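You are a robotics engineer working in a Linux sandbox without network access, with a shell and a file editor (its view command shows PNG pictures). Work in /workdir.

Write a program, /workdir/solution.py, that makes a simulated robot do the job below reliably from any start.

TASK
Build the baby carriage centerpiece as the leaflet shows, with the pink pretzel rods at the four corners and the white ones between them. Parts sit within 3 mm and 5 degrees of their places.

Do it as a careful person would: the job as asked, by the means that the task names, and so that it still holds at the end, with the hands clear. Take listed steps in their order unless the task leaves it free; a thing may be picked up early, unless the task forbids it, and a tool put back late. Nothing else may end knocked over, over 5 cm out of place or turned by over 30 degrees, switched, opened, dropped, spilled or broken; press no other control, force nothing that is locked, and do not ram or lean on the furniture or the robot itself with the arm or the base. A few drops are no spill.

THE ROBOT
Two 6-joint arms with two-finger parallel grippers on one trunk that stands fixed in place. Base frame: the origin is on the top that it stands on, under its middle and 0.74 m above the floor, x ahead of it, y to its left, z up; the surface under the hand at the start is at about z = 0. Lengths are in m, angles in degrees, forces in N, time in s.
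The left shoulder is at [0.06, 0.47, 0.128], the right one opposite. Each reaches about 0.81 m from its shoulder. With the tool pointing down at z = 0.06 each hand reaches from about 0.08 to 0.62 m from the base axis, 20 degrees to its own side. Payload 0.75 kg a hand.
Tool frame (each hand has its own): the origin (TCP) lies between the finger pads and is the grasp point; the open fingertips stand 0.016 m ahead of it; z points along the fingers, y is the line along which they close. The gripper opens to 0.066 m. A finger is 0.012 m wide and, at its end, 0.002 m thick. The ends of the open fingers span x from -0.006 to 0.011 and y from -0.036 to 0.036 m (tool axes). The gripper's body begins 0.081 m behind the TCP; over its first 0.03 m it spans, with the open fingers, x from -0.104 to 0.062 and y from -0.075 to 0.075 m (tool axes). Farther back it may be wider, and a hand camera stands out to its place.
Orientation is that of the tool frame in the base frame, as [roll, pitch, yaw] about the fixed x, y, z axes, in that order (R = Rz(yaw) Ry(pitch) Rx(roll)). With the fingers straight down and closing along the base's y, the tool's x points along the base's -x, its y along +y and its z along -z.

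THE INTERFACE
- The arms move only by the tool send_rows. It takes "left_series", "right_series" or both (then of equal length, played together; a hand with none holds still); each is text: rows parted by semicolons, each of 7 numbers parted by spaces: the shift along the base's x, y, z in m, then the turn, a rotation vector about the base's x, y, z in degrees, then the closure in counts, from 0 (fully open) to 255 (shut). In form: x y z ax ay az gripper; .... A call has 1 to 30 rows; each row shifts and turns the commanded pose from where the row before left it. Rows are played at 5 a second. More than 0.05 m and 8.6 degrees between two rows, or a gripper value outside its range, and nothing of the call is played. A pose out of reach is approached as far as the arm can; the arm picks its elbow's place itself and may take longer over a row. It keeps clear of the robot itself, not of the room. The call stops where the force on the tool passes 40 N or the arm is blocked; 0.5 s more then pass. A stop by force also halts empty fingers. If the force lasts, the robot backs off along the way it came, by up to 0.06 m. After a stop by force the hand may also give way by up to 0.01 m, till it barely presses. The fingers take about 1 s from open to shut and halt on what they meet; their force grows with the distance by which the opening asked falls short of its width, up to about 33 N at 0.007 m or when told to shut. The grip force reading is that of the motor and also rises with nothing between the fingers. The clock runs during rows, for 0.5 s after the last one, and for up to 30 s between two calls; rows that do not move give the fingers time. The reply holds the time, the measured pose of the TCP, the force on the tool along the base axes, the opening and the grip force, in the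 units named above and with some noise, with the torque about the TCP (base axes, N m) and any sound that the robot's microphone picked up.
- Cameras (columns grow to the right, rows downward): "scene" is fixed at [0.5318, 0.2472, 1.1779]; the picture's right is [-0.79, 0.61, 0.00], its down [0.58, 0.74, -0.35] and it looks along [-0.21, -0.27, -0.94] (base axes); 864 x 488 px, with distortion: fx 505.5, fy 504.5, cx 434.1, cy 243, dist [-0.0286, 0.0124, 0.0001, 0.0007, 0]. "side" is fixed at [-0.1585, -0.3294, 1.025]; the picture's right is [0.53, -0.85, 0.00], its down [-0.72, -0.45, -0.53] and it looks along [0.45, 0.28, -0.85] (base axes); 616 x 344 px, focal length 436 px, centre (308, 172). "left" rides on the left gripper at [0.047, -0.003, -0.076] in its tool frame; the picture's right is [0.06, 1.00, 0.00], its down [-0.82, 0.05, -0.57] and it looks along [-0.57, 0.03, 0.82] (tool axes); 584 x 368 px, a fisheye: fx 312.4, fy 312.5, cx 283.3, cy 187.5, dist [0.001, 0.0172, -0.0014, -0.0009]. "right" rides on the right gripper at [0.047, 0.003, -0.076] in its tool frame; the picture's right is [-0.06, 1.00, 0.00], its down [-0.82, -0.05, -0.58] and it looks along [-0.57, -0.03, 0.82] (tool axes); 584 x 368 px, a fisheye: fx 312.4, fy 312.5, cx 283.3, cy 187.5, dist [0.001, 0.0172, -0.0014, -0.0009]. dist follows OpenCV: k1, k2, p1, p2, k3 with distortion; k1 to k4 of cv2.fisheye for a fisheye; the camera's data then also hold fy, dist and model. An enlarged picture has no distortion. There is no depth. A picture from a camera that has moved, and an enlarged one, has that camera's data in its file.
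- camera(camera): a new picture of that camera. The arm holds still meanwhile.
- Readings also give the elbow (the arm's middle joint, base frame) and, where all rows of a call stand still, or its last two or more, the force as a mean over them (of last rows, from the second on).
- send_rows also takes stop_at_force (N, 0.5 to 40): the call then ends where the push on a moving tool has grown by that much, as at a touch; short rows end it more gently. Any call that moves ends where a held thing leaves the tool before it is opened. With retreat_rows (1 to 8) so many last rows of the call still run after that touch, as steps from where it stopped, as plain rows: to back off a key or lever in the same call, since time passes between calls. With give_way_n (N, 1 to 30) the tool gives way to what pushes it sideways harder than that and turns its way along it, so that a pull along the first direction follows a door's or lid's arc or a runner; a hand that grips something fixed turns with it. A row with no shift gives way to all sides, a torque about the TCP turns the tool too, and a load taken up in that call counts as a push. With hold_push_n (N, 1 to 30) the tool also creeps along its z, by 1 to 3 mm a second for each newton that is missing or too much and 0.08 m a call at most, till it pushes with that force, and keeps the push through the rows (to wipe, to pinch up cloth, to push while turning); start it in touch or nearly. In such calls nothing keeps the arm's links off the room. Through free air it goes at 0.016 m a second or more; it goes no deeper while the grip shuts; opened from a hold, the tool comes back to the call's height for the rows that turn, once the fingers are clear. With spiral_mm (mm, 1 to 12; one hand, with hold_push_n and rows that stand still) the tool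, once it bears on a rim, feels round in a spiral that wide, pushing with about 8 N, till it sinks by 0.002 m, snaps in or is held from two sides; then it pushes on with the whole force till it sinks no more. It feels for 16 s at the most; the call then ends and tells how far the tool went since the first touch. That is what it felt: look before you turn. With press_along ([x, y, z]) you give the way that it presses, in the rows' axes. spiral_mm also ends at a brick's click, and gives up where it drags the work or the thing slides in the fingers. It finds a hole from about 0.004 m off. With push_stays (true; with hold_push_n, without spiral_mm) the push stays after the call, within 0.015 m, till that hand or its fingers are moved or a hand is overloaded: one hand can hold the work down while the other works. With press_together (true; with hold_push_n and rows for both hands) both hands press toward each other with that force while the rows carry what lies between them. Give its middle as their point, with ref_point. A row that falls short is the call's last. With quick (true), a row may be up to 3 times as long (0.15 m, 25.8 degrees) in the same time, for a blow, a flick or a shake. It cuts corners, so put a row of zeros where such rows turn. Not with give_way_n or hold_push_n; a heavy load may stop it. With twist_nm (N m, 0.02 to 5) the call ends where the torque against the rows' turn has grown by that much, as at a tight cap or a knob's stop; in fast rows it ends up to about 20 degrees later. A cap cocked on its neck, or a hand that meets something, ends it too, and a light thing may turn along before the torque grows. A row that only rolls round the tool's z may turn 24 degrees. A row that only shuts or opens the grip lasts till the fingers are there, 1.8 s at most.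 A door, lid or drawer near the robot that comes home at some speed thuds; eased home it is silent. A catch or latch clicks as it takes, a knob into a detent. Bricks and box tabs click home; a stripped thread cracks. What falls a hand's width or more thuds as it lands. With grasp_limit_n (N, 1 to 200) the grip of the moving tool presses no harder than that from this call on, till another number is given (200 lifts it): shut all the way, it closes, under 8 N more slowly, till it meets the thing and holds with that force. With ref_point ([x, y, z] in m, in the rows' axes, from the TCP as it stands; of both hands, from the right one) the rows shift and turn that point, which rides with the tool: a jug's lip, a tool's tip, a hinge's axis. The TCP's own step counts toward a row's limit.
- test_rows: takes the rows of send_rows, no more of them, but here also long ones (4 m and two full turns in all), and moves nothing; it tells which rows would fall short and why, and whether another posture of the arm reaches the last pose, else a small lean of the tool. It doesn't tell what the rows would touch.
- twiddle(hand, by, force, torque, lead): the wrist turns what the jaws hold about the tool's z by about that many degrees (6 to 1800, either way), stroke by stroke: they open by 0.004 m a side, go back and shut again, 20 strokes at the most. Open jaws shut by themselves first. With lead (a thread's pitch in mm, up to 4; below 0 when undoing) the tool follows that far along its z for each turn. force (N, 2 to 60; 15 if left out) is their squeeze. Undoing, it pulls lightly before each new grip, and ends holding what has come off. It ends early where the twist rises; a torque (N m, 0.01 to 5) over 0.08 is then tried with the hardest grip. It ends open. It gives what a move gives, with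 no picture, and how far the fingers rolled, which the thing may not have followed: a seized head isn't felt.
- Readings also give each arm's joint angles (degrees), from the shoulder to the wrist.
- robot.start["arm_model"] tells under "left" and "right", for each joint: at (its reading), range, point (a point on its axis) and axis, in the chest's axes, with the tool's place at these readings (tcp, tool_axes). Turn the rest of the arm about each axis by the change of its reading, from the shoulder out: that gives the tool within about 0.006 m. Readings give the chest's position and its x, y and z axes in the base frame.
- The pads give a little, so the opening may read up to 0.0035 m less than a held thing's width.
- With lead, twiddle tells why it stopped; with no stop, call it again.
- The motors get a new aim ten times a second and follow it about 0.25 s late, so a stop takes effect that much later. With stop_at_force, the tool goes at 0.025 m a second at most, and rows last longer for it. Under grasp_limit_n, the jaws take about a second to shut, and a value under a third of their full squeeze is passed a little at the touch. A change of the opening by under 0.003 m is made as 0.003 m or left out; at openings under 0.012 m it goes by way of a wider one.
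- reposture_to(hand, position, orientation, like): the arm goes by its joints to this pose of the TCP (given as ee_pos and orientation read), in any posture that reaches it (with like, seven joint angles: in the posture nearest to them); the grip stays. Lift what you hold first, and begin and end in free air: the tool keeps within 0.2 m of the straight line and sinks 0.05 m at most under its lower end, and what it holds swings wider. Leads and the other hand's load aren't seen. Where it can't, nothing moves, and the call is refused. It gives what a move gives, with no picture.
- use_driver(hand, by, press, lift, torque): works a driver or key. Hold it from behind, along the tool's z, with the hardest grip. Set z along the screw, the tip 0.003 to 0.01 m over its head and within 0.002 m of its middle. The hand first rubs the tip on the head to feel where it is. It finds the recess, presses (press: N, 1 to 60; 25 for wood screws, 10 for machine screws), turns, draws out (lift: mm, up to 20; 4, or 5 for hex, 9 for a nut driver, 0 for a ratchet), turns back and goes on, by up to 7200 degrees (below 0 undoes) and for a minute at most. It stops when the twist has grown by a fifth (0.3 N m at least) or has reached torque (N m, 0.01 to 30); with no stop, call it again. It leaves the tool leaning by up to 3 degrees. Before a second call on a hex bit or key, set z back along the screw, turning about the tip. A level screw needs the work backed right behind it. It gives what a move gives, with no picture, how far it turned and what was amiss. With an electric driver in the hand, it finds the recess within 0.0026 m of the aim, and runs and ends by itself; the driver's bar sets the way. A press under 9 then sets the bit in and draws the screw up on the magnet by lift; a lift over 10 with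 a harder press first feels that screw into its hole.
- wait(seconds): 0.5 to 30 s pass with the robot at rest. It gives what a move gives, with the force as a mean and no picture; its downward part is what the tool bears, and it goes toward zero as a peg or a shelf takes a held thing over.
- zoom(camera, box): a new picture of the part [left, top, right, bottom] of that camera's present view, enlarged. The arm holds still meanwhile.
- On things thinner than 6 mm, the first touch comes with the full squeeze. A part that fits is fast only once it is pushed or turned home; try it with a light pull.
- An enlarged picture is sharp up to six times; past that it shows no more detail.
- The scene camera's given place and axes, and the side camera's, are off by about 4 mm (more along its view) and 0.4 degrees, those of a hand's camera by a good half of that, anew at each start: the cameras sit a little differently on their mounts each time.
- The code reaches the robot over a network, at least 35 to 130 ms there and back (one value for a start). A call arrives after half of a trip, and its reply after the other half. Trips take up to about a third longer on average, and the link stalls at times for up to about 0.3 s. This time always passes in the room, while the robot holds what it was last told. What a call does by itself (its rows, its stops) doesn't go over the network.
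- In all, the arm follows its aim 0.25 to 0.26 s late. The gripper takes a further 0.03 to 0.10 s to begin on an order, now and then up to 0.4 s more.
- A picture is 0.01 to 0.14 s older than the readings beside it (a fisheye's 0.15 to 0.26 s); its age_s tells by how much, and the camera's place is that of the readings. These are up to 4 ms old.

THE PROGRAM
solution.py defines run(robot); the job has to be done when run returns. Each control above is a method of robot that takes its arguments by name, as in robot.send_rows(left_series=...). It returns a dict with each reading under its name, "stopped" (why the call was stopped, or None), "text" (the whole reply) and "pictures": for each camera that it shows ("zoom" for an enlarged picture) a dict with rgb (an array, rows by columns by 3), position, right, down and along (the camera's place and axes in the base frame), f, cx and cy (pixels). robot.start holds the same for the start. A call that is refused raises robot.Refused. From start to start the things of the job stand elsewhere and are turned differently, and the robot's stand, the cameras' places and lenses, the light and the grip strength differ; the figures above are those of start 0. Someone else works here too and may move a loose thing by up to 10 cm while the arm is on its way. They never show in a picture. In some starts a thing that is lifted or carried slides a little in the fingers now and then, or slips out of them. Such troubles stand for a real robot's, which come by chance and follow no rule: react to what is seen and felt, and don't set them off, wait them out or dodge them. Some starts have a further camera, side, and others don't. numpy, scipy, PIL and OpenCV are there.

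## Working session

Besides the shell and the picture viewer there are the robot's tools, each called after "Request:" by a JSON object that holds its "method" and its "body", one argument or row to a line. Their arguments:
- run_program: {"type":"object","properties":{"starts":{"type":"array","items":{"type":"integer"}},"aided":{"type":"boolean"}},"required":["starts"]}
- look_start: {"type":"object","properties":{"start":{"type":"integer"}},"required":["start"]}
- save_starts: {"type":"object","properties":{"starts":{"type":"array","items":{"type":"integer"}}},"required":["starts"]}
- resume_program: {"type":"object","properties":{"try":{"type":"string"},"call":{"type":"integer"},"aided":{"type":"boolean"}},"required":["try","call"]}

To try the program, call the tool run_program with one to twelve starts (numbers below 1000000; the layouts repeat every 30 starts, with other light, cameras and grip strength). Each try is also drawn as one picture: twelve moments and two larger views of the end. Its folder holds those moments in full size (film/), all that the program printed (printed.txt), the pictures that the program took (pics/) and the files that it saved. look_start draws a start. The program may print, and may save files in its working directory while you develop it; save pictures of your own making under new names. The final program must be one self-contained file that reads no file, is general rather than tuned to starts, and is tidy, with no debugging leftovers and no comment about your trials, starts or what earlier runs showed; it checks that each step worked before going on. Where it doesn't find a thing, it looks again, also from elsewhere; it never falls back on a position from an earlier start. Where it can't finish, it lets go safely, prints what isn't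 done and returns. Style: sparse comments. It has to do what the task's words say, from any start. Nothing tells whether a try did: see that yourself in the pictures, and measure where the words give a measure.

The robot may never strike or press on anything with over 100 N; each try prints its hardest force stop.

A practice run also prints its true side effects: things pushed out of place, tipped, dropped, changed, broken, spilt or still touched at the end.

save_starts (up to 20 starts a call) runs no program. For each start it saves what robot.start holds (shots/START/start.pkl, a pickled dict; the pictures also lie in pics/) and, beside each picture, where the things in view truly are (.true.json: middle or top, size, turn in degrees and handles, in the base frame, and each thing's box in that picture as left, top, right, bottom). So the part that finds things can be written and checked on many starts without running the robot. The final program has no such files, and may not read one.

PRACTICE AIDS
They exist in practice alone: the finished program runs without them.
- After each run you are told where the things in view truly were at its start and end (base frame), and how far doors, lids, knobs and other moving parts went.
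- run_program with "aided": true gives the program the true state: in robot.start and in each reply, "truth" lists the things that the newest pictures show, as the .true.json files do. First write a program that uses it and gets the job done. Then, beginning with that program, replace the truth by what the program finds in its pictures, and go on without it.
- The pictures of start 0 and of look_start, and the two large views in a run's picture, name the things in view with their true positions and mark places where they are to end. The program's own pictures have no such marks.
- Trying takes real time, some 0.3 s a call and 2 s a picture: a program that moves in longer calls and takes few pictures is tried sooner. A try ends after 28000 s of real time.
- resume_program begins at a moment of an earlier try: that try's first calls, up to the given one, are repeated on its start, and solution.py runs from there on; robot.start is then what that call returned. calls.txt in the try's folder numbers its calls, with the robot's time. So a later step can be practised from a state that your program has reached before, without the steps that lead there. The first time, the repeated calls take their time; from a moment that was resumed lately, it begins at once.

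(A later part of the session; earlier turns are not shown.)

```bash
cd /workdir && cat src/a_base.py src/b_vision.py
```

```text
"""Builds the baby carriage centerpiece: model-based vision steers two soft arms through the leaflet's ten steps."""
from functools import cached_property

import cv2
import numpy as np
from scipy import ndimage
from scipy.linalg import block_diag
from scipy.spatial import ConvexHull
from scipy.spatial.distance import cdist
from scipy.spatial.transform import Rotation

MM = 0.001
DEG = np.pi / 180
EX, EY, EZ = np.eye(3)


class Failed(Exception):
    pass


def trace(*words):
    pass


# ---------------------------------------------------------------- poses

def unit(v):
    v = np.asarray(v, float)
    return v / np.maximum(np.linalg.norm(v, axis=-1, keepdims=True), 1e-12)


def rot(v):
    return cv2.Rodrigues(np.asarray(v, float))[0]


def rotvec(R):
    return Rotation.from_matrix(R[:3, :3]).as_rotvec()


def pose(p=(0, 0, 0), R=None):
    T = np.eye(4)
    T[:3, 3] = p
    if R is not None:
        T[:3, :3] = R
    return T


def shift(x=0.0, y=0.0, z=0.0):
    return pose((x, y, z))


def turn(axis, angle):
    return pose(R=rot(np.asarray(axis, float) * angle))


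def flat(x, y, yaw, z=0.0):
    return pose((x, y, z), rot(EZ * yaw))


def inv(T):
    R = T[:3, :3].T
    return pose(-R @ T[:3, 3], R)


def apply(T, P):
    return np.asarray(P, float) @ T[:3, :3].T + T[:3, 3]


def yaw_of(T):
    return np.arctan2(T[1, 0], T[0, 0])


def wrap(a, period=2 * np.pi):
    return (a + period / 2) % period - period / 2


def twist(v):
    return pose(v[:3], rot(v[3:]))


def untwist(T):
    return np.r_[T[:3, 3], rotvec(T)]


def gap(A, B):
    return np.linalg.norm(A[:3, 3] - B[:3, 3]), np.linalg.norm(rotvec(inv(A) @ B))


def blend(A, B, s):
    return pose(A[:3, 3] + s * (B[:3, 3] - A[:3, 3]), A[:3, :3] @ rot(s * rotvec(inv(A) @ B)))


def tool_pose(p, along, closing):
    z = unit(along)
    y = unit(np.asarray(closing, float) - z * np.dot(closing, z))
    return pose(p, np.c_[np.cross(y, z), y, z])


# ---------------------------------------------------------------- kinematics

SHOULDER = {'left': np.array([0.06, 0.47, 0.128]), 'right': np.array([0.06, -0.47, 0.128])}
SPIN = {'left': np.array([-1, 1, 1, -1, 1, -1.0]), 'right': np.ones(6)}
ELBOW_X, UPPER, FORE, HAND = 0.0595, 0.3, 0.3, 0.1998
Q_LOW = np.array([-175, -104, 2, -175, -105, -175]) * DEG
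Q_HIGH = np.array([175, 70, 178, 175, 126, 175]) * DEG


def chain(side, q):
    """Frames of the six joints and of the tool."""
    steps = (SHOULDER[side], (0, 0, 0), (ELBOW_X, 0, UPPER), (0, 0, 0.2), (0, 0, FORE - 0.2), (0, 0, 0.105))
    T, frames = np.eye(4), []
    for step, axis, angle in zip(steps, (EZ, EY, EY, EZ, EY, EZ), q):
        T = T @ pose(step, rot(axis * angle))
        frames.append(T)
    return frames + [T @ shift(z=HAND - 0.105)]


def fk(side, q):
    return chain(side, q)[-1]


def jacobian(side, q):
    frames = chain(side, q)
    axes = np.array([f[:3, k] for f, k in zip(frames, (2, 1, 1, 2, 1, 2))])
    arms = frames[-1][:3, 3] - np.array([f[:3, 3] for f in frames[:6]])
    return np.r_[np.cross(axes, arms).T, axes.T]


def ik(side, T, near=None):
    """Elbow-up joint angles for a tool pose, or None if it is out of reach."""
    w = T[:3, 3] - HAND * T[:3, 2] - SHOULDER[side]
    upper, lean = np.hypot(ELBOW_X, UPPER), np.arctan2(ELBOW_X, UPPER)
    c = (w @ w - upper ** 2 - FORE ** 2) / (2 * upper * FORE)
    if abs(c) > 1:
        return None
    bend = np.arccos(c)
    q1 = np.arctan2(w[1], w[0])
    q2 = np.arctan2(np.hypot(w[0], w[1]), w[2]) - np.arctan2(FORE * np.sin(bend), upper + FORE * c) - lean
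    q3 = bend + lean
    M = (rot(EZ * q1) @ rot(EY * (q2 + q3))).T @ T[:3, :3]
    q4, q5, q6 = np.arctan2(M[1, 2], M[0, 2]), np.arccos(np.clip(M[2, 2], -1, 1)), np.arctan2(M[2, 1], -M[2, 0])
    q = np.array([q1, q2, q3, q4, q5, q6])
    if near is None:
        return q
    both = [near + wrap(s - near) for s in (q, np.array([q1, q2, q3, q4 + np.pi, -q5, q6 + np.pi]))]
    return min(both, key=lambda s: np.abs(s - near).sum())


# ---------------------------------------------------------------- pictures

OPPONENTS = np.float32([[0.33, 1.6, 0.7], [0.34, -1.6, 0.7], [0.33, 0, -1.4]])


class View:
    """A picture and its camera; T is the camera's pose in whatever frame the caller works in."""

    def __init__(self, pic):
        self.rgb = np.asarray(pic['rgb'])
        u, _, vt = np.linalg.svd(np.c_[pic['right'], pic['down'], pic['along']])
        self.T = pose(pic['position'], u @ vt)
        self.f = float(pic['f'])
        self.focal = np.array([self.f, pic.get('fy', self.f)])
        self.centre = np.array([pic['cx'], pic['cy']]) - 0.5
        self.lens, self.dist = pic.get('model'), pic.get('dist')
        self.size = np.array(self.rgb.shape[1::-1])
        self.slopes = {}

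    def pixels(self, P):
        C = (np.asarray(P, float).reshape(-1, 3) - self.T[:3, 3]) @ self.T[:3, :3]
        xy = C[:, :2] / np.maximum(C[:, 2:], 1e-4)
        r2 = (xy ** 2).sum(1, keepdims=True)
        if self.lens == 'fisheye':
            xy = xy * fisheye_gain(r2, self.dist)
        elif self.lens:
            k1, k2, p1, p2, k3 = self.dist
            r2 = np.minimum(r2, 2.0)
            x, y = xy[:, :1], xy[:, 1:]
            xy = xy * (1 + r2 * (k1 + r2 * (k2 + r2 * k3))) + np.c_[
                2 * p1 * x * y + p2 * (r2 + 2 * x * x), p1 * (r2 + 2 * y * y) + 2 * p2 * x * y]
        return xy * self.focal + self.centre

    def inside(self, uv, margin=0):
        return ((uv > margin) & (uv < self.size - 1 - margin)).all(-1)

    @cached_property
    def glare(self):
        """1 where the picture is burnt out, so that no edge could show."""
        return cv2.erode((cv2.blur(self.rgb.min(2), (3, 3)) > 244).astype(np.uint8), np.ones((5, 5), np.uint8))

    def slope(self, blur):
        """Colour gradients, in units of what a faint edge gives."""
        if blur not in self.slopes:
            c = np.log(cv2.GaussianBlur(self.rgb.astype(np.float32), (0, 0), blur) + 24)
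            c = c @ OPPONENTS * np.float32(blur + 0.5)
            self.slopes[blur] = [cv2.Sobel(c, -1, i, 1 - i, ksize=3, scale=1 / (8 * 0.016)) for i in (1, 0)]
        return self.slopes[blur]


def fisheye_gain(r2, dist):
    r = np.sqrt(r2) + 1e-9
    t = np.arctan(r)
    return t * (1 + sum(k * t ** (2 * i + 2) for i, k in enumerate(dist))) / r


def sample(image, uv):
    uv = np.asarray(uv, np.float32)
    flat_uv = uv.reshape(-1, 2)
    padded = np.zeros((-(-len(flat_uv) // 1024) * 1024, 2), np.float32)
    padded[:len(flat_uv)] = flat_uv
    got = cv2.remap(image, padded.reshape(-1, 1024, 2), None, cv2.INTER_LINEAR, borderMode=cv2.BORDER_CONSTANT)
    return got.reshape(len(padded), -1)[:len(flat_uv)].reshape(uv.shape[:-1] + image.shape[2:])


# ---------------------------------------------------------------- solids

WOOD, DOWEL, WHITE, PINK, TEAL, DARK, BOARD, CRUST, COATING, FINGER, ROBOT = range(1, 12)


class Shape:
    """A union of convex solids, with the lines at which it may show an edge."""

    def __init__(self):
        self.hulls, self.tubes, self.lines, self.outlines = [], [], [], []

    def prism(self, corners, z0, z1, paint, T=np.eye(4), weight=1.0, creases=True):
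        c = np.asarray(corners, float)
        d = np.roll(c, -1, 0) - c
        if (c[:, 0] * d[:, 1] - c[:, 1] * d[:, 0]).sum() < 0:
            return self.prism(c[::-1], z0, z1, paint, T, weight, creases)
        low, high = (apply(T, np.c_[c, np.full(len(c), z)]) for z in (z0, z1))
        normals = np.r_[unit(np.c_[d[:, 1], -d[:, 0], np.zeros(len(c))]), [-EZ, EZ]] @ T[:3, :3].T
        self.hulls.append((normals, (normals * np.r_[low, low[:1], high[:1]]).sum(1), paint, np.r_[low, high]))
        if weight:
            for a, b in [(low, np.roll(low, -1, 0)), (high, np.roll(high, -1, 0))] + [(low, high)] * creases:
                self.lines += [(p, q, weight) for p, q in zip(a, b)]
        return self

    def box(self, x, y, z, paint, T=np.eye(4), weight=1.0):
        return self.prism([(x[0], y[0]), (x[1], y[0]), (x[1], y[1]), (x[0], y[1])], min(z), max(z), paint, T, weight)

    def frustum(self, low, high, paint, weight=1.0):
        """The solid between two matching rings of corners."""
        c = np.r_[low, high]
        planes = np.unique(ConvexHull(c).equations.round(7), axis=0)
        self.hulls.append((planes[:, :3], -planes[:, 3], paint, c))
        if weight:
            for a, b in ((low, np.roll(low, -1, 0)), (high, np.roll(high, -1, 0)), (low, high)):
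                self.lines += [(p, q, weight) for p, q in zip(a, b)]
        return self

    def ring(self, centre, axis, r, weight=1.0):
        u = unit(np.cross(axis, EX if abs(axis[0]) < 0.9 else EY))
        a = np.linspace(0, 2 * np.pi, 25 if r < 0.01 else 61)[:, None]
        r = r * (1 + a[1, 0] ** 2 / 12)
        p = np.asarray(centre) + r * (np.cos(a) * u + np.sin(a) * np.cross(axis, u))
        self.lines += [(s, e, weight) for s, e in zip(p, p[1:])]
        return self

    def tube(self, a, b, r, paint, weight=1.0, rings=(1, 1), r_end=None):
        a, b, r_end = np.asarray(a, float), np.asarray(b, float), r if r_end is None else r_end
        self.tubes.append((a, b, r, r_end, paint))
        if weight:
            self.outlines.append((a, b, r, r_end, weight))
        for end, radius, shown in zip((a, b), (r, r_end), rings):
            if shown and weight:
                self.ring(end, unit(b - a), radius, weight * shown)
        return self

    def hole(self, centre, axis, r, weight=1.0):
        centre = np.asarray(centre, float)
        self.tubes.append((centre - 2e-5 * axis, centre + 2e-5 * axis, r, r, DARK))
        return self.ring(centre, axis, r, weight)

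    def add(self, other, T=np.eye(4), weight=1.0):
        R = T[:3, :3]
        self.hulls += [(n @ R.T, d + n @ R.T @ T[:3, 3], p, apply(T, c)) for n, d, p, c in other.hulls]
        self.tubes += [(apply(T, a), apply(T, b), r, e, p) for a, b, r, e, p in other.tubes]
        if weight:
            self.lines += [(apply(T, a), apply(T, b), w * weight) for a, b, w in other.lines]
            self.outlines += [(apply(T, a), apply(T, b), r, e, w * weight) for a, b, r, e, w in other.outlines]
        return self

    def corners(self):
        pts = [c for _, _, _, c in self.hulls]
        for a, b, r, e, _ in self.tubes:
            pad = max(r, e) * np.sqrt(np.maximum(1 - unit(b - a) ** 2, 0))
            pts.append([a - pad, a + pad, b - pad, b + pad])
        return np.concatenate(pts)

    @cached_property
    def bounds(self):
        c = self.corners()
        middle = (c.min(0) + c.max(0)) / 2
        return middle, np.linalg.norm(c.max(0) - middle)

    def cast(self, eye, D):
        """Nearest hit of the unit rays D from eye: distance, paint and normal."""
        best, paint, normal = np.full(len(D), np.inf), np.zeros(len(D), int), np.zeros((len(D), 3))

        def near(centre, radius):
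            c = centre - eye
            along = D @ c
            return np.flatnonzero((c @ c - along ** 2 < radius ** 2) & (along > -radius))

        def take(rows, hit, t, n, p):
            hit &= (t > 1e-4) & (t < best[rows])
            best[rows[hit]], paint[rows[hit]], normal[rows[hit]] = t[hit], p, n[hit]

        with np.errstate(all='ignore'):
            for n, d, p, c in self.hulls:
                mid = c.mean(0)
                rows = near(mid, np.linalg.norm(c - mid, axis=1).max() * 1.01)
                if len(rows):
                    rate = D[rows] @ n.T
                    t = (d - n @ eye) / rate
                    enter = np.where(rate < 0, t, -np.inf)
                    t0 = enter.max(1)
                    take(rows, t0 <= np.where(rate >= 0, t, np.inf).min(1), t0, n[enter.argmax(1)], p)
            for a, b, r0, r1, p in self.tubes:
                length = np.linalg.norm(b - a)
                rows = near((a + b) / 2, np.hypot(length / 2, max(r0, r1)) * 1.01)
                if not len(rows):
                    continue
                k, o, d = (b - a) / length, eye - a, D[rows]
                oz, dz, taper = o @ k, d @ k, (r1 - r0) / length
                op, dp, ro = o - oz * k, d - dz[:, None] * k, r0 + taper * (o @ k)
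                A, B = (dp ** 2).sum(1) - (taper * dz) ** 2, dp @ op - ro * taper * dz
                t = (-B - np.sqrt(B * B - A * (op @ op - ro * ro))) / A
                z = oz + t * dz
                take(rows, (z >= 0) & (z <= length), t, unit(unit(op + t[:, None] * dp) - taper * k), p)
                for z, r, sign in ((0, r0, -1), (length, r1, 1)):
                    t = (z - oz) / dz
                    hit = (((op + t[:, None] * dp) ** 2).sum(1) <= r * r) & (sign * dz < 0)
                    take(rows, hit, t, np.tile(sign * k, (len(rows), 1)), p)
        return best, paint, normal

    def edge_points(self, eye, pitch):
        """Points on all lines and outlines, about pitch radians apart as seen from eye."""
        lines = list(self.lines)
        for a, b, r0, r1, w in self.outlines:
            length = np.linalg.norm(b - a)
            k = (b - a) / length
            z = (eye - a) @ k
            out = eye - a - z * k
            c = (r0 + (r1 - r0) / length * z) / max(np.linalg.norm(out), 1e-9)
            if abs(c) < 1:
                for sign in (1, -1):
                    n = c * unit(out) + sign * np.sqrt(1 - c * c) * np.cross(k, unit(out))
                    lines.append((a + r0 * n, b + r1 * n, w))
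        A, B, W = (np.array(x) for x in zip(*lines))
        span = np.linalg.norm(unit(A - eye) - unit(B - eye), axis=1) / pitch
        marks = np.r_[0, np.cumsum(span)]
        at = np.arange(0.5, marks[-1])
        i = np.searchsorted(marks, at) - 1
        return A[i] + ((at - marks[i]) / span[i])[:, None] * (B - A)[i], unit(B - A)[i], W[i]


def cast_all(things, eye, D):
    best, paint, normal = np.full(len(D), np.inf), np.zeros(len(D), int), np.zeros((len(D), 3))
    for shape, T in things:
        centre, radius = shape.bounds
        c = apply(T, centre) - eye
        rows = np.flatnonzero(c @ c - np.maximum(D @ c, 0) ** 2 < radius ** 2)
        if len(rows):
            t, p, n = shape.cast(apply(inv(T), eye), D[rows] @ T[:3, :3])
            hit = t < best[rows]
            best[rows[hit]], paint[rows[hit]], normal[rows[hit]] = t[hit], p[hit], n[hit] @ T[:3, :3].T
    return best, paint, normal


# ---------------------------------------------------------------- fitting shapes to edges

class Edges:
    """The visible edge points of a shape in one view."""

    def __init__(self, shape, T, view, others=(), step=5.0):
        eye = view.T[:3, 3]
        P, along, weight = shape.edge_points(apply(inv(T), eye), step / view.f)
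        keep = view.inside(view.pixels(apply(T, P)), 4) & ((apply(T, P) - eye) @ view.T[:3, 2] > 0.01)
        P, along, weight = P[keep], along[keep], weight[keep]
        depth = np.linalg.norm(apply(T, P) - eye, axis=1)
        ray = unit(apply(T, P) - eye)
        across = unit(np.cross(ray, along @ T[:3, :3].T))
        n, lean = len(P), max(0.8 / view.f, 0.0004)
        t, paint, normal = cast_all([(shape, T), *others], eye, unit(np.r_[ray + lean * across, ray - lean * across]))
        t, paint, normal = t.reshape(2, n), paint.reshape(2, n), normal.reshape(2, n, 3)
        slack = 0.0006 + depth * lean / np.maximum(np.abs((normal * ray).sum(2)), 0.08) * 2.4
        jump = np.abs(np.minimum(t[0], 9) - np.minimum(t[1], 9)) > slack.sum(0) + 0.002
        crease = (normal[0] * normal[1]).sum(1) < 0.8
        keep = (t > depth - slack).all(0) & (t < depth + slack).any(0) & (paint != ROBOT).all(0)
        keep &= (paint[0] != paint[1]) | jump | crease
        self.view, self.P, self.along, self.paint = view, P[keep], along[keep], paint[:, keep]
        self.across, self.depth = across[keep], depth[keep]
        self.weight = (weight * np.where(paint[0] != paint[1], 1.0, 0.6))[keep]
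        self.place(T)

    def place(self, T):
        W = apply(T, self.P)
        self.uv = self.view.pixels(W)
        tangent = unit(self.view.pixels(W + 1e-4 * self.along @ T[:3, :3].T) - self.uv)
        self.normal = np.c_[-tangent[:, 1], tangent[:, 0]]
        self.normal *= np.sign(((self.view.pixels(W + 1e-4 * self.across) - self.uv) * self.normal).sum(1))[:, None]
        g = np.stack([((self.view.pixels(W + 1e-5 * T[:3, k]) - self.uv) * self.normal).sum(1) for k in range(3)], 1) / 1e-5
        self.J = np.c_[g, np.cross(self.P, g)]

    def strength(self, uv, blur, normal=None):
        """Edge strength across the model's edges at the pixels uv (points by places by 2)."""
        n = (self.normal if normal is None else normal)[:, None, None, :].astype(np.float32)
        gx, gy = (sample(g, uv) for g in self.view.slope(blur))
        across, along = gx * n[..., 0] + gy * n[..., 1], gx * n[..., 1] - gy * n[..., 0]
        g = np.sqrt(np.maximum((across ** 2).sum(2) - 3 * (along ** 2).sum(2), 0))
        return g * (1 - 0.9 * (np.einsum('ijk,ik->ij', across, CONTRAST[self.paint[0], self.paint[1]]) < 0))

    def peaks(self, reach, blur):
        """Offsets in pixels and merits of the best few edges along each point's normal."""
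        stride = max(1.0, blur / 1.5)
        d = np.arange(-np.ceil(reach / stride) - 1, np.ceil(reach / stride) + 2) * stride
        g = self.strength(self.uv[:, None] + d[None, :, None] * self.normal[:, None], blur)
        a, b, c = g[:, :-2], g[:, 1:-1], g[:, 2:]
        merit = np.where((b > a) & (b >= c), b * b / (b * b + 1), 0)
        offset = d[1:-1] + stride * 0.5 * (a - c) / np.minimum(a - 2 * b + c, -1e-6)
        top = np.argsort(-merit - 1e-3 * b * (merit > 0), axis=1)[:, :4]
        return np.take_along_axis(offset, top, 1), np.take_along_axis(merit, top, 1)


def contrast_table():
    """For each pair of paints, the colour direction (light, red, yellow) in which the first exceeds the second."""
    table = np.zeros((12, 12, 3), np.float32)
    rules = [(TEAL, (0, WOOD, DOWEL, WHITE, PINK, BOARD), (0, -1, 0)), (PINK, (WOOD, DOWEL, BOARD), (0, 0.5, -1)),
             (PINK, (WHITE,), (0, 1, 0)), (PINK, (0,), (0, 1, -1)), (WHITE, (0, DARK, BOARD), (1, 0, -0.3)),
             (WHITE, (DOWEL, CRUST, WOOD), (0, -0.3, -1)), (BOARD, (DARK,), (1, 0, 0)), (WOOD, (DOWEL,), (0, -1, 0))]
    for a, others, direction in rules:
        for b in others:
            table[a, b], table[b, a] = direction, np.negative(direction)
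    return table


CONTRAST = contrast_table()


class Fit:
    """A shape's pose, refined on the edges in some views; cov is that of the mean pose, in the shape's frame."""

    def __init__(self, shape, T, views, cov, others=(), reach=2 * MM, mean=None):
        self.T, mean = T, T if mean is None else mean
        prior = np.linalg.inv(cov)
        self.support, self.count = 0.0, 0
        for stage, part in enumerate((1.0, 0.45, 0.2, 0.0, 0.0)):
            if stage in (0, 2, 4):
                self.edges = [e for e in (Edges(shape, self.T, v, others) for v in views) if len(e.P) > 3]
            if not self.edges:
                return
            found = []
            for e in self.edges:
                e.place(self.T)
                scale = e.view.f / np.median(e.depth)
                px = np.clip(part * reach * scale, 2.5, 40)
                found.append((*e.peaks(px * 1.3, 1.0 if px < 12 else 2.0), np.full(len(e.P), px), e.view.f / e.depth))
            offset, merit, px, scale = (np.concatenate(x) for x in zip(*found))
            J, weight = (np.concatenate([getattr(e, k) for e in self.edges]) for k in ('J', 'weight'))
            x, drift = np.zeros(6), untwist(inv(mean) @ self.T)
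            for width in (0.6, 0.45, 0.35, 0.28, 0.28):
                sigma = (px * width)[:, None]
                vote = merit * np.exp(-0.5 * ((offset - (J @ x)[:, None]) / sigma) ** 2)
                total = vote.sum(1)
                trust, seen = weight * total / (total + 0.25), (vote * offset).sum(1) / (total + 1e-9)
                w = trust / (sigma[:, 0] ** 2 * 4)
                x = np.linalg.solve(J.T @ (J * w[:, None]) + prior, J.T @ (w * seen) - prior @ drift)
            self.T = self.T @ twist(x)
        hit = (merit * np.exp(-0.5 * (offset - (J @ x)[:, None]) ** 2 / 1.2 ** 2)).max(1)
        weight = weight * (1 - 0.75 * np.concatenate([sample(e.view.glare, e.uv) for e in self.edges]))
        self.count, self.support = len(J), float(hit @ weight / weight.sum())
        # Neighbouring points share their errors, so all of them count as a few dozen only.
        w = trust / (0.4 ** 2 + (0.00012 * scale) ** 2) * 30 / (trust.sum() + 120)
        self.info = J.T @ (J * w[:, None])
        self.pull = J.T @ (w * (seen + J @ drift))


def spread(*sigmas):
    """Covariance from three sigmas in mm and three in degrees."""
    return np.diag((np.array(sigmas, float) * np.r_[[MM] * 3, [DEG] * 3]) ** 2)


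def shift_search(shape, T, view, reach, others=(), count=1):
    """The poses, turned about the camera by up to reach pixels, at which most edges are found, with their scores."""
    e = Edges(shape, T, view, others, step=9.0)
    if len(e.P) < 8:
        return []
    stride = max(1.5, reach / 16)
    grid = np.arange(-reach, reach + 0.1, stride)
    d = np.stack(np.meshgrid(grid, grid), -1).reshape(-1, 2)
    rows = np.linspace(0, len(e.P) - 1, min(len(e.P), 300)).astype(int)
    e.paint, normal = e.paint[:, rows], e.normal[rows]
    g = e.strength(e.uv[rows, None] + d[None], float(np.clip(round(stride * 0.7), 1, 4)), normal) ** 2
    score = (e.weight[rows] @ (g / (g + 2))).reshape(len(grid), -1) / (e.weight[rows].sum() + 5)
    tops = np.flatnonzero(score == ndimage.maximum_filter(score, 3))
    centre, eye = apply(T, e.P.mean(0)), view.T[:3, 3]
    axes = view.T[:3, :2].T
    rate = np.stack([view.pixels(centre + np.cross(a, centre - eye) * 1e-4)[0] - view.pixels(centre)[0] for a in axes], 1) / 1e-4
    best = tops[np.argsort(-score.flat[tops])[:count]]
    return [(score.flat[k], pose(eye, rot(np.linalg.solve(rate, d[k]) @ axes)) @ pose(-eye) @ T) for k in best]
```

```bash
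cd /workdir && cat src/c_parts.py src/e_belief.py
```

```text
# ---------------------------------------------------------------- the parts

def mm(*values):
    return np.array(values, float) * MM


SIDES = (1, -1)
QUADRANTS = [(a, b) for a in SIDES for b in SIDES]
UPRIGHT = turn(EX, np.pi / 2)
PAD = mm(3, 0, 8)
OPEN = 0.0659


class Kind:
    """A kind of thing: its looks, collision boxes (mm), grasps, symmetries, poses at rest and the grip that it bears (N)."""

    def __init__(self, name, shape, boxes, grasps=(), turns=(), rests=(np.eye(4),), spin=None, tips=((0, 0, 0),), squeeze=200):
        self.name, self.shape, self.grasps, self.rests, self.spin = name, shape, list(grasps), rests, spin
        self.tips, self.squeeze = mm(*tips), squeeze
        self.turns = [np.eye(4), *turns]
        self.boxes = np.sort(np.array(boxes, float).reshape(-1, 3, 2), 2) * MM
        grids = [np.meshgrid(*[np.linspace(a, b, int((b - a) / 0.02) + 2) for a, b in box]) for box in self.boxes]
        self.points = np.concatenate([np.stack(g, -1).reshape(-1, 3) for g in grids])
        self.middle = (self.points.min(0) + self.points.max(0)) / 2


class Grasp:
    """A tool pose in a part's frame, the width that the fingers meet and how much it is disliked."""

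    def __init__(self, T, width, cost):
        self.T, self.width, self.cost = T, width, cost
        self.opening = min(width + 0.015, OPEN)


def pinches(point, closing, along, width, tilts, cost=0.0, best=0, depth=8):
    """Grasps that close along one axis, the tool leaning about it; the tips go depth mm beyond the point."""
    return [Grasp(tool_pose(mm(*point), rot(np.multiply(closing, t * DEG)) @ along, np.multiply(closing, s))
                  @ pose(-mm(3.5, 0, 16 - depth)), width * MM, cost + ((abs(t) - best) / 45) ** 2)
            for t in tilts for s in SIDES]


def leanings(*angles):
    return sorted({s * a for a in angles for s in SIDES})


def around(axis, step):
    return [turn(axis, a * DEG) for a in range(step, 360, step)]


def peg(shape, foot, tip, r, chamfer):
    foot, tip = mm(*foot), mm(*tip)
    neck = tip - unit(tip - foot) * chamfer * MM
    shape.tube(foot, neck, r * MM, DOWEL).tube(neck, tip, r * MM, DOWEL, rings=(0, 1), r_end=(r - chamfer) * MM)


def slotted_block(shape, x, low, top):
    shape.box(mm(x - 11, x + 11), mm(-9, 9), mm(low, top), DOWEL)
    shape.box(mm(x - 4.5, x + 4.5), mm(-2.5, 2.5), mm(top - 0.1, top + 0.02), DARK)


def chassis_kind():
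    s = Shape().box(mm(-95, 95), mm(-48, 48), mm(37, 45), WOOD).box(mm(-82, 82), mm(-40, 40), mm(0, 37), WOOD)
    boxes, grasps = [(-95, 95, -48, 48, 37, 45), (-82, 82, -40, 40, 0, 37)], []
    post = mm((77, 30), (83.5, 30), (83.5, 35), (88.5, 35), (88.5, 30), (95, 30), (95, 48), (77, 48), (77, 41.5),
              (82, 41.5), (82, 36.5), (77, 36.5))
    for a, b in QUADRANTS:
        for x0, x1, y0, y1 in mm((77, 95, 41.5, 48), (82, 95, 36.5, 41.5), (77, 95, 35, 36.5), (77, 83.5, 30, 35),
                                 (88.5, 95, 30, 35)):
            s.box((a * x0, a * x1), (b * y0, b * y1), mm(45, 100), WOOD, weight=0)
        for u, v in zip(post * (a, b), np.roll(post * (a, b), -1, 0)):
            s.lines += [(np.r_[u, 0.1], np.r_[v, 0.1], 1), (np.r_[u, 0.045], np.r_[u, 0.1], 1)]
        peg(s, (a * 89, b * 42, 100), (a * 89, b * 42, 112), 3.5, 1.3)
        s.tube(mm(a * 56, b * 40, 30), mm(a * 56, b * 50, 30), 0.009, DOWEL)
        peg(s, (a * 56, b * 50, 30), (a * 56, b * 72, 30), 4, 1.1)
        boxes += [(a * 77, a * 95, b * 30, b * 48, 45, 100), (a * 85.5, a * 92.5, b * 38.5, b * 45.5, 100, 112),
                  (a * 52, a * 60, b * 40, b * 72, 26, 34)]
        for closing in (EX, EY):
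            grasps += pinches((a * 86, b * 39, 91), closing, -EZ, 18, leanings(0, 20, 40), depth=14)
    return Kind('chassis', s, boxes, grasps, around(EZ, 180))


ROD_HOLES = [(x, y) for x in (-18, 20, 58) for y in (-34, 0, 34) if (x, y) != (20, 0)]


def deck_kind():
    s = Shape().box(mm(-100, 100), mm(-52, 52), mm(0, 26), WHITE)
    for a, b in QUADRANTS:
        s.hole(mm(a * 89, b * 42, 26), EZ, 0.004)
    for b in SIDES:
        s.hole(mm(89, b * 20, 26), EZ, 0.00375)
    for x, y in ROD_HOLES:
        s.hole(mm(x, y, 26), EZ, 0.0065)
    for x in (-80, -52):
        peg(s, (x, 0, 26), (x, 0, 37.5), 4, 1.2)
    slotted_block(s, 20, 26, 52)
    grasps = (pinches((20, 0, 43), EX, -EZ, 22, leanings(0, 15, 30, 45), depth=12)
              + pinches((20, 0, 43), EY, -EZ, 18, leanings(0, 15, 30, 45), cost=0.6, depth=12))
    return Kind('deck', s, [(-100, 100, -52, 52, 0, 26), (9, 31, -9, 9, 26, 52), (-84, -48, -4, 4, 26, 38)], grasps,
                tips=[(a * 89, b * 42, 0) for a, b in QUADRANTS])


def panel_kind(name, half):
    s = Shape().box(mm(-half, half), mm(-2.1, 2.1), mm(0, 54), PINK)
    grasps = pinches((0, 0, 46), EY, -EZ, 4, leanings(0, 15, 30, 45), depth=16)
    return Kind(name, s, [(-half, half, -2, 2, 0, 54)], grasps, around(EZ, 180),
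                [shift(z=0.002) @ UPRIGHT], tips=[(a * half, 0, 0) for a in SIDES])


def wheel_kind():
    s = Shape().tube(mm(0, -6.05, 0), mm(0, 6.05, 0), 0.0273, TEAL)
    for b in SIDES:
        s.tube(mm(0, b * 5, 0), mm(0, b * 6.07, 0), 0.0221, COATING, rings=(0, 1))
        s.tube(mm(0, b * 5, 0), mm(0, b * 6.1, 0), 0.01, DOWEL, rings=(0, 1))
        s.hole(mm(0, b * 6.1, 0), EY, 0.0057, 0.7)
    spins = [np.eye(4)] + around(EY, 30)
    grasps = [g for S in spins for g in pinches((0, 0, 0), S[:3, 0], -S[:3, 2], 55, leanings(35, 45, 55), best=42, depth=7)]
    return Kind('wheel', s, [(-27.5, 27.5, -6, 6, -15, 15), (-15, 15, -6, 6, -27.5, 27.5), (-23, 23, -6, 6, -23, 23)],
                grasps, spins[1:] + [turn(EZ, np.pi) @ S for S in spins], [shift(z=0.006) @ UPRIGHT], EY)


def hood_kind():
    s = Shape()

    def arc(r, a):
        return np.c_[0.03 - r * np.sin(a), r * np.cos(a)]

    for y in (mm(-28.7, -24.9), mm(24.9, 28.7)):
        s.prism(np.r_[mm((30, 0)), arc(0.0599, np.linspace(0, np.pi / 2, 9))], *y, PINK, UPRIGHT, creases=False)
        s.lines += [(mm(30, v, 0), mm(30, v, 60), 1) for v in y / MM]
    a = np.linspace(0, 82, 6) * DEG
    for i in range(5):
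        s.prism(np.r_[arc(0.06, a[i:i + 2]), arc(0.056, a[i:i + 2][::-1])], -0.0249, 0.0249, PINK if i % 2 else WHITE, UPRIGHT)
    s.box(mm(-30, 30), mm(-24.9, 24.9), mm(0, 8.1), PINK).hole(mm(16, 0, 8.1), EZ, 0.005)
    grasps = pinches((7, 0, 26), EY, -EZ, 58, leanings(0, 15, 30, 45))
    for b in SIDES:
        grasps += pinches((2, b * 27, 14), EX, rot(EX * b * -30 * DEG) @ -EZ, 58, leanings(0, 15, 30), cost=3, depth=6)
    return Kind('hood', s, [(-30, 30, -29, 29, 0, 35), (-18, 30, -29, 29, 35, 60)], grasps, tips=[(-12, 0, 0), (16, 0, 0)])


def handle_kind():
    grip = np.array([22.3, 0, 70.5])
    s = Shape().tube(mm(*grip) - mm(0, 26.7, 0), mm(*grip) + mm(0, 26.7, 0), 0.008, TEAL)
    for y in (-20, 20):
        s.tube(mm(0, y, 0), mm(0, y, 1.2), 0.00225, DOWEL, rings=(1, 0), r_end=0.00345)
        s.tube(mm(0, y, 1.2), mm(0, y, 42.2), 0.00345, DOWEL, rings=(0, 0))
        s.tube(mm(0, y, 42.2), mm(grip[0], y, grip[2]), 0.00345, DOWEL, rings=(0, 0))
    grasps = pinches(grip, EY, -EZ, 54, leanings(0, 15, 28, 40, 52, 68) + [-85, -100], depth=4)
    for R in (rot(EY * -a * DEG) for a in (45, 68, 93, 115)):
        grasps += pinches(grip, R[:, 0], -R[:, 2], 16, leanings(0, 20, 40), cost=3, depth=3)
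    for y in (-20, 20):
        grasps += pinches((0, y, 36), EY, -EZ, 7, (-40, -54, -68, -85, -100), cost=2, depth=5)
    boxes = [(-4, 4, b * 16, b * 24, 0, 46) for b in SIDES] + [(0, 20, b * 16, b * 24, 44, 64) for b in SIDES]
    return Kind('handle', s, boxes + [(15, 30, -27, 27, 63, 78)], grasps, rests=[shift(z=0.003) @ turn(EY, 68.5 * DEG)],
                tips=[(0, -20, 0), (0, 20, 0)])


def rod_kind(name, paint):
    r, top = 0.0075, 0.1225
    s = Shape().tube(mm(0, 0, 0), mm(0, 0, 44.3), 0.00595, CRUST, rings=(1, 0))
    s.tube(mm(0, 0, 44.3), (0, 0, top), r, COATING, rings=(1, 0))
    a = np.linspace(0, 1.45, 5)
    for u, v in zip(a, a[1:]):
        s.tube((0, 0, top + r * np.sin(u)), (0, 0, top + r * np.sin(v)), r * np.cos(u), paint, rings=(0, 0.5), r_end=r * np.cos(v))
    grasps = [g for a in np.arange(0, 180, 15) * DEG
              for g in pinches((0, 0, 118), (np.cos(a), np.sin(a), 0), -EZ, 15, leanings(0, 15, 30, 45), best=10, depth=10)]
    return Kind(name, s, [(-6.8, 6.8, -6.8, 6.8, 0, 128)], grasps, around(EZ, 15),
                [shift(z=0.0072) @ turn(EY, np.pi / 2)], EZ, squeeze=5)


def sign_kind():
    s = Shape().box(mm(-4, 4), mm(-2, 2), mm(0, 125), WOOD)
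    t = np.linspace(0, np.pi, 21)
    half = np.c_[16 * np.sin(t) ** 3, 13 * np.cos(t) - 5 * np.cos(2 * t) - 2 * np.cos(3 * t) - np.cos(4 * t)]
    half = half * 0.0018125 + (0, 0.1484)
    for a in SIDES:
        rim = half * (a, 1)
        for piece in (rim[2:15], np.r_[rim[[2, 14, 16]], [(0, rim[16, 1]), (0, rim[2, 1])]], rim[[16, 18, 2]]):
            piece = piece[ConvexHull(piece).vertices]
            s.prism(piece, -0.0035, 0.0035, PINK, UPRIGHT, weight=0)
        s.lines += [((u[0], y, u[1]), (v[0], y, v[1]), 1) for u, v in zip(rim[2:18], rim[3:]) for y in (-0.0035, 0.0035)]
    grasps = pinches((0, 0, 149), EY, -EZ, 7, leanings(0, 15, 30, 45, 60, 75), best=20, depth=16)
    return Kind('sign', s, [(-4, 4, -2, 2, 0, 125), (-29, 29, -3.5, 3.5, 125, 170)], grasps, around(EZ, 180),
                [shift(z=0.002) @ turn(EX, 89.3 * DEG)], squeeze=10)


def rod_rack_kind():
    s = Shape().box(mm(-56, 116), mm(-122.5, 29.5), mm(0, 26), BOARD)
    slotted_block(s, 0, 26, 52)
    for y in (22, -18):
        s.hole(mm(70.5, y, 26), EZ, 0.00375)
    return Kind('rod rack', s, [(-56, 116, -122.5, 29.5, 0, 26), (-11, 11, -9, 9, 26, 52)])


def leaflet_kind():
    s = Shape().prism(mm((0, 0), (148, 0), (148, 257)), -0.21, 0.21, WHITE, UPRIGHT)
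    return Kind('leaflet', s, [(x, 152, -212, 212, 0, (x + 20) * 1.74) for x in range(-2, 130, 16)])


CHASSIS, DECK, WHEEL, HOOD, HANDLE, SIGN = chassis_kind(), deck_kind(), wheel_kind(), hood_kind(), handle_kind(), sign_kind()
LONG_PANEL, END_PANEL = panel_kind('long panel', 81.5), panel_kind('end panel', 34.5)
WHITE_ROD, PINK_ROD = rod_kind('white rod', WHITE), rod_kind('pink rod', PINK)
ROD_RACK, LEAFLET = rod_rack_kind(), leaflet_kind()
PANEL_RACK = Kind('panel rack', Shape().box(mm(-100, 100), mm(-193, 50.5), mm(0, 19.5), BOARD), [(-100, 100, -193, 51, 0, 20)])

STOCK = {
    PANEL_RACK: [(LONG_PANEL, pose(mm(0, y, 8))) for y in (-26, 26)] + [(END_PANEL, pose(mm(x, -78, 8))) for x in (-50, 50)]
    + [(WHEEL, pose(mm(x, y, 35.3))) for y in (-173, -128) for x in (-45, 45)],
    ROD_RACK: [(SIGN, pose(mm(0, 0, 28)))] + [(WHITE_ROD, pose(mm(x, y, 8))) for y in (-54.5, -98.5) for x in (-30, 10, 50, 90)],
}


class Seat:
    """A part's place on the chassis or the deck: how far it slides in, from how far out it has to come (mm), and which way."""

    def __init__(self, base, T, stroke, headroom=0, way=EZ):
        self.base, self.T, self.stroke, self.headroom, self.way = base, T, stroke * MM, headroom * MM, way


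def rod_seats(corner):
    return [Seat(DECK, pose(mm(x, y, 6)), 20, 60) for x, y in ROD_HOLES if (x != 20 and y != 0) == corner]


# The leaflet's steps, grouped by what the arms can do without moving the carriage.
STAGES = [
    [(LONG_PANEL, [Seat(CHASSIS, pose(mm(0, b * 39, 45)), 55) for b in SIDES]),
     (END_PANEL, [Seat(CHASSIS, flat(a * 0.086, 0, np.pi / 2, 0.045), 55) for a in SIDES])],
    [(DECK, [Seat(CHASSIS, pose(mm(0, 0, 100)), 12)])],
    [(WHEEL, [Seat(CHASSIS, pose(mm(a * 56, b * 56, 30)), 22, way=b * EY) for a, b in QUADRANTS])],
    [(HOOD, [Seat(DECK, pose(mm(-68, 0, 26)), 11.5)]),
     (HANDLE, [Seat(DECK, pose(mm(89, 0, 5)), 21)]),
     (WHITE_ROD, rod_seats(False)),
     (PINK_ROD, rod_seats(True)),
     (SIGN, [Seat(DECK, pose(mm(20, 0, 28)), 24, 105)])],
]


# ---------------------------------------------------------------- the robot's body

def finger_ring(b, width, z, pad=0.0):
    s = (0.0155 - z) / 0.041
    x0, x1, y0, y1 = mm(-1.1, 8.9, -0.1, 1.3) + s * mm(-14.8, 7.9, 4.1, 18.9) + pad * np.array([-1, 1, -0.3, 1])
    return np.array([(x, b * (width / 2 + y), z + pad) for x, y in ((x0, y0), (x1, y0), (x1, y1), (x0, y1))])


def finger_outline(width):
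    s = Shape()
    for b in SIDES:
        tip, root = finger_ring(b, width, 0.0155), finger_ring(b, width, -0.0255)
        s.frustum(tip, root, FINGER, 0)
        s.lines += [(tip[0], tip[1], 1), (tip[1], tip[2], 1), (tip[0], root[0], 1), (tip[2], root[2], 1)]
    return s


def hand_mask(width):
    """The gripper as something that hides the view."""
    s = Shape()
    for b in SIDES:
        middle = finger_ring(b, width, -0.0255, 0.0008)
        y0, y1 = b * (width / 2 + 0.007), b * (width / 2 + 0.034)
        s.frustum(finger_ring(b, width, 0.0155, 0.0008), middle, ROBOT, 0)
        s.frustum(middle, np.array([(-0.03, y0, -0.062), (0.031, y0, -0.062), (0.031, y1, -0.062), (-0.03, y1, -0.062)]), ROBOT, 0)
        s.box(mm(-24, 24), (y0, y1), mm(-85, -62), ROBOT, weight=0)
    s.box(mm(-42, 27), mm(-77, 77), mm(-132, -80), ROBOT, weight=0)
    s.box(mm(-106, -40), mm(-23, 23), mm(-150, -78), ROBOT, weight=0)
    s.box(mm(25, 64), mm(-14, 14), mm(-125, -84), ROBOT, weight=0)
    return s.tube(mm(0, 0, -225), mm(0, 0, -130), 0.042, ROBOT, weight=0)


BODY = mm(*[(x, y, -104, 27) for x in (-17, 4) for y in (-54, -27, 0, 27, 54)], (50, 0, -80, 17), (42, 0, -104, 22),
          (-55, 0, -122, 28), (-78, 0, -103, 31), (-72, 0, -130, 28), (0, 0, -145, 42), (0, 0, -175, 42), (0, 0, -205, 45))


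def hand_balls(width):
    """Balls (x, y, z, radius) that cover the fingers, and after them the gripper's body."""
    balls = []
    for z, x0, x1, y, r in mm((14, 0, 8, 1.2, 1.5), (9, -1.5, 8, 2.6, 2.3), (2, -3, 8.5, 4.6, 3.6), (-7, -4.5, 8.5, 7, 5.3),
                              (-18, -6.5, 8.5, 10, 7.5), (-32, -10, 11, 14, 10), (-48, -15, 17, 18, 13), (-65, -15, 17, 20, 14)):
        balls += [(x, b * (width / 2 + y), z, r) for x in np.linspace(x0, x1, 3) for b in SIDES]
    return np.r_[balls, BODY]


# ---------------------------------------------------------------- one Kalman filter over all poses

def adjoint(T):
    R = T[:3, :3]
    A = np.zeros((6, 6))
    A[:3, :3] = A[3:, 3:] = R
    A[:3, 3:] = np.cross(T[:3, 3], R.T).T
    return A


def moved_cov(cov, T):
    """A covariance given in the frame T, seen from the frame in which T is given."""
    return adjoint(T) @ cov @ adjoint(T).T


class Belief:
    def __init__(self):
        self.P, self.frames = np.zeros((0, 0)), []

    def grow(self, frame, cov):
        self.P = block_diag(self.P, cov)
        self.frames.append(frame)
        return slice(len(self.P) - len(cov), len(self.P))

    def link(self, a, b):
        """How the state's errors move frame b relative to frame a, in b's axes."""
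        return adjoint(inv(b.T)) @ (b.sensitivity() - (a.sensitivity() if a else 0))

    def doubt(self, a, b):
        H = self.link(a, b)
        return H @ self.P @ H.T

    def observe(self, a, b, info, pull):
        """Takes in a measurement of b relative to a, given in information form about the present estimate."""
        def between():
            return inv(a.T) @ b.T if a else b.T

        H = self.link(a, b)
        PH = self.P @ H.T
        S = H @ PH
        gain = np.linalg.inv(np.eye(6) + info @ S)
        goal = between() @ twist(S @ gain @ pull)
        step = PH @ gain @ pull
        for _ in range(3):
            for frame in self.frames:
                frame.correct(step[frame.at])
            step = PH @ np.linalg.solve(S + 1e-10 * np.eye(6), untwist(inv(between()) @ goal))
        self.P = self.P - PH @ gain @ info @ PH.T
        self.P = (self.P + self.P.T) / 2


class Frame:
    """A pose relative to a parent frame, with its share of the filter's state."""

    def __init__(self, belief, parent, local, cov):
        self.belief, self.parent, self.local = belief, parent, local
        self.at = belief.grow(self, cov)

    @property
    def T(self):
        return self.parent.T @ self.local if self.parent else self.local

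    def sensitivity(self):
        S = self.parent.sensitivity() if self.parent else np.zeros((6, len(self.belief.P)))
        S[:, self.at] = adjoint(self.T)
        return S

    def correct(self, step):
        self.local = self.local @ twist(step)

    def loosen(self, cov):
        self.belief.P[self.at, self.at] += cov

    def reset(self, parent, local, cov):
        self.parent, self.local = parent, local
        self.belief.P[self.at] = self.belief.P[:, self.at] = 0
        self.loosen(cov)

    def attach(self, parent):
        H, P = self.belief.link(parent, self), self.belief.P
        self.parent, self.local = parent, inv(parent.T) @ self.T if parent else self.T
        P[self.at] = H @ P
        P[:, self.at] = P @ H.T

    def rides_on(self, other):
        return self is other or bool(self.parent) and self.parent.rides_on(other)


class Thing(Frame):
    def __init__(self, belief, kind, parent, local, cov):
        super().__init__(belief, parent, local, cov)
        self.kind, self.rest, self.origin = kind, np.eye(4), None
        self.seat, self.placed, self.home = None, None, False
        self.setbacks, self.shunned = 0, []

    @property
    def root(self):
        return self.parent.root if isinstance(self.parent, Thing) else self

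    @property
    def steady(self):
        return self.kind in (CHASSIS, DECK, HOOD, *STOCK)

    def play(self):
        """How it may have moved unnoticed, as a covariance in its own frame."""
        if self.seat:
            way = np.r_[self.local[:3, :3].T @ self.seat.way, 0, 0, 0]
            return spread(0.6, 0.6, 0.6, 2, 2, 2) + np.outer(way, way) * (4 * MM) ** 2
        if isinstance(self.parent, Thing):
            return spread(1.5, 1.5, 1, 3, 3, 3)
        if self.parent:
            return moved_cov(spread(5, 0.3, 5, 1.5, 8, 1.5), inv(self.local) @ pose(PAD))
        about = pose(self.kind.middle, self.rest[:3, :3].T)
        return moved_cov(spread(6, 6, 0.1, 0.05, 0.05, 3) if self.steady else spread(5, 5, 5, 7, 14, 5), about)


class Missing(Failed):
    def __init__(self, thing):
        super().__init__(f'the {thing.kind.name} is not where it was')
        self.thing = thing


class Dropped(Failed):
    def __init__(self, thing):
        super().__init__(f'the {thing.kind.name} slipped out of the fingers')
        self.thing = thing
```

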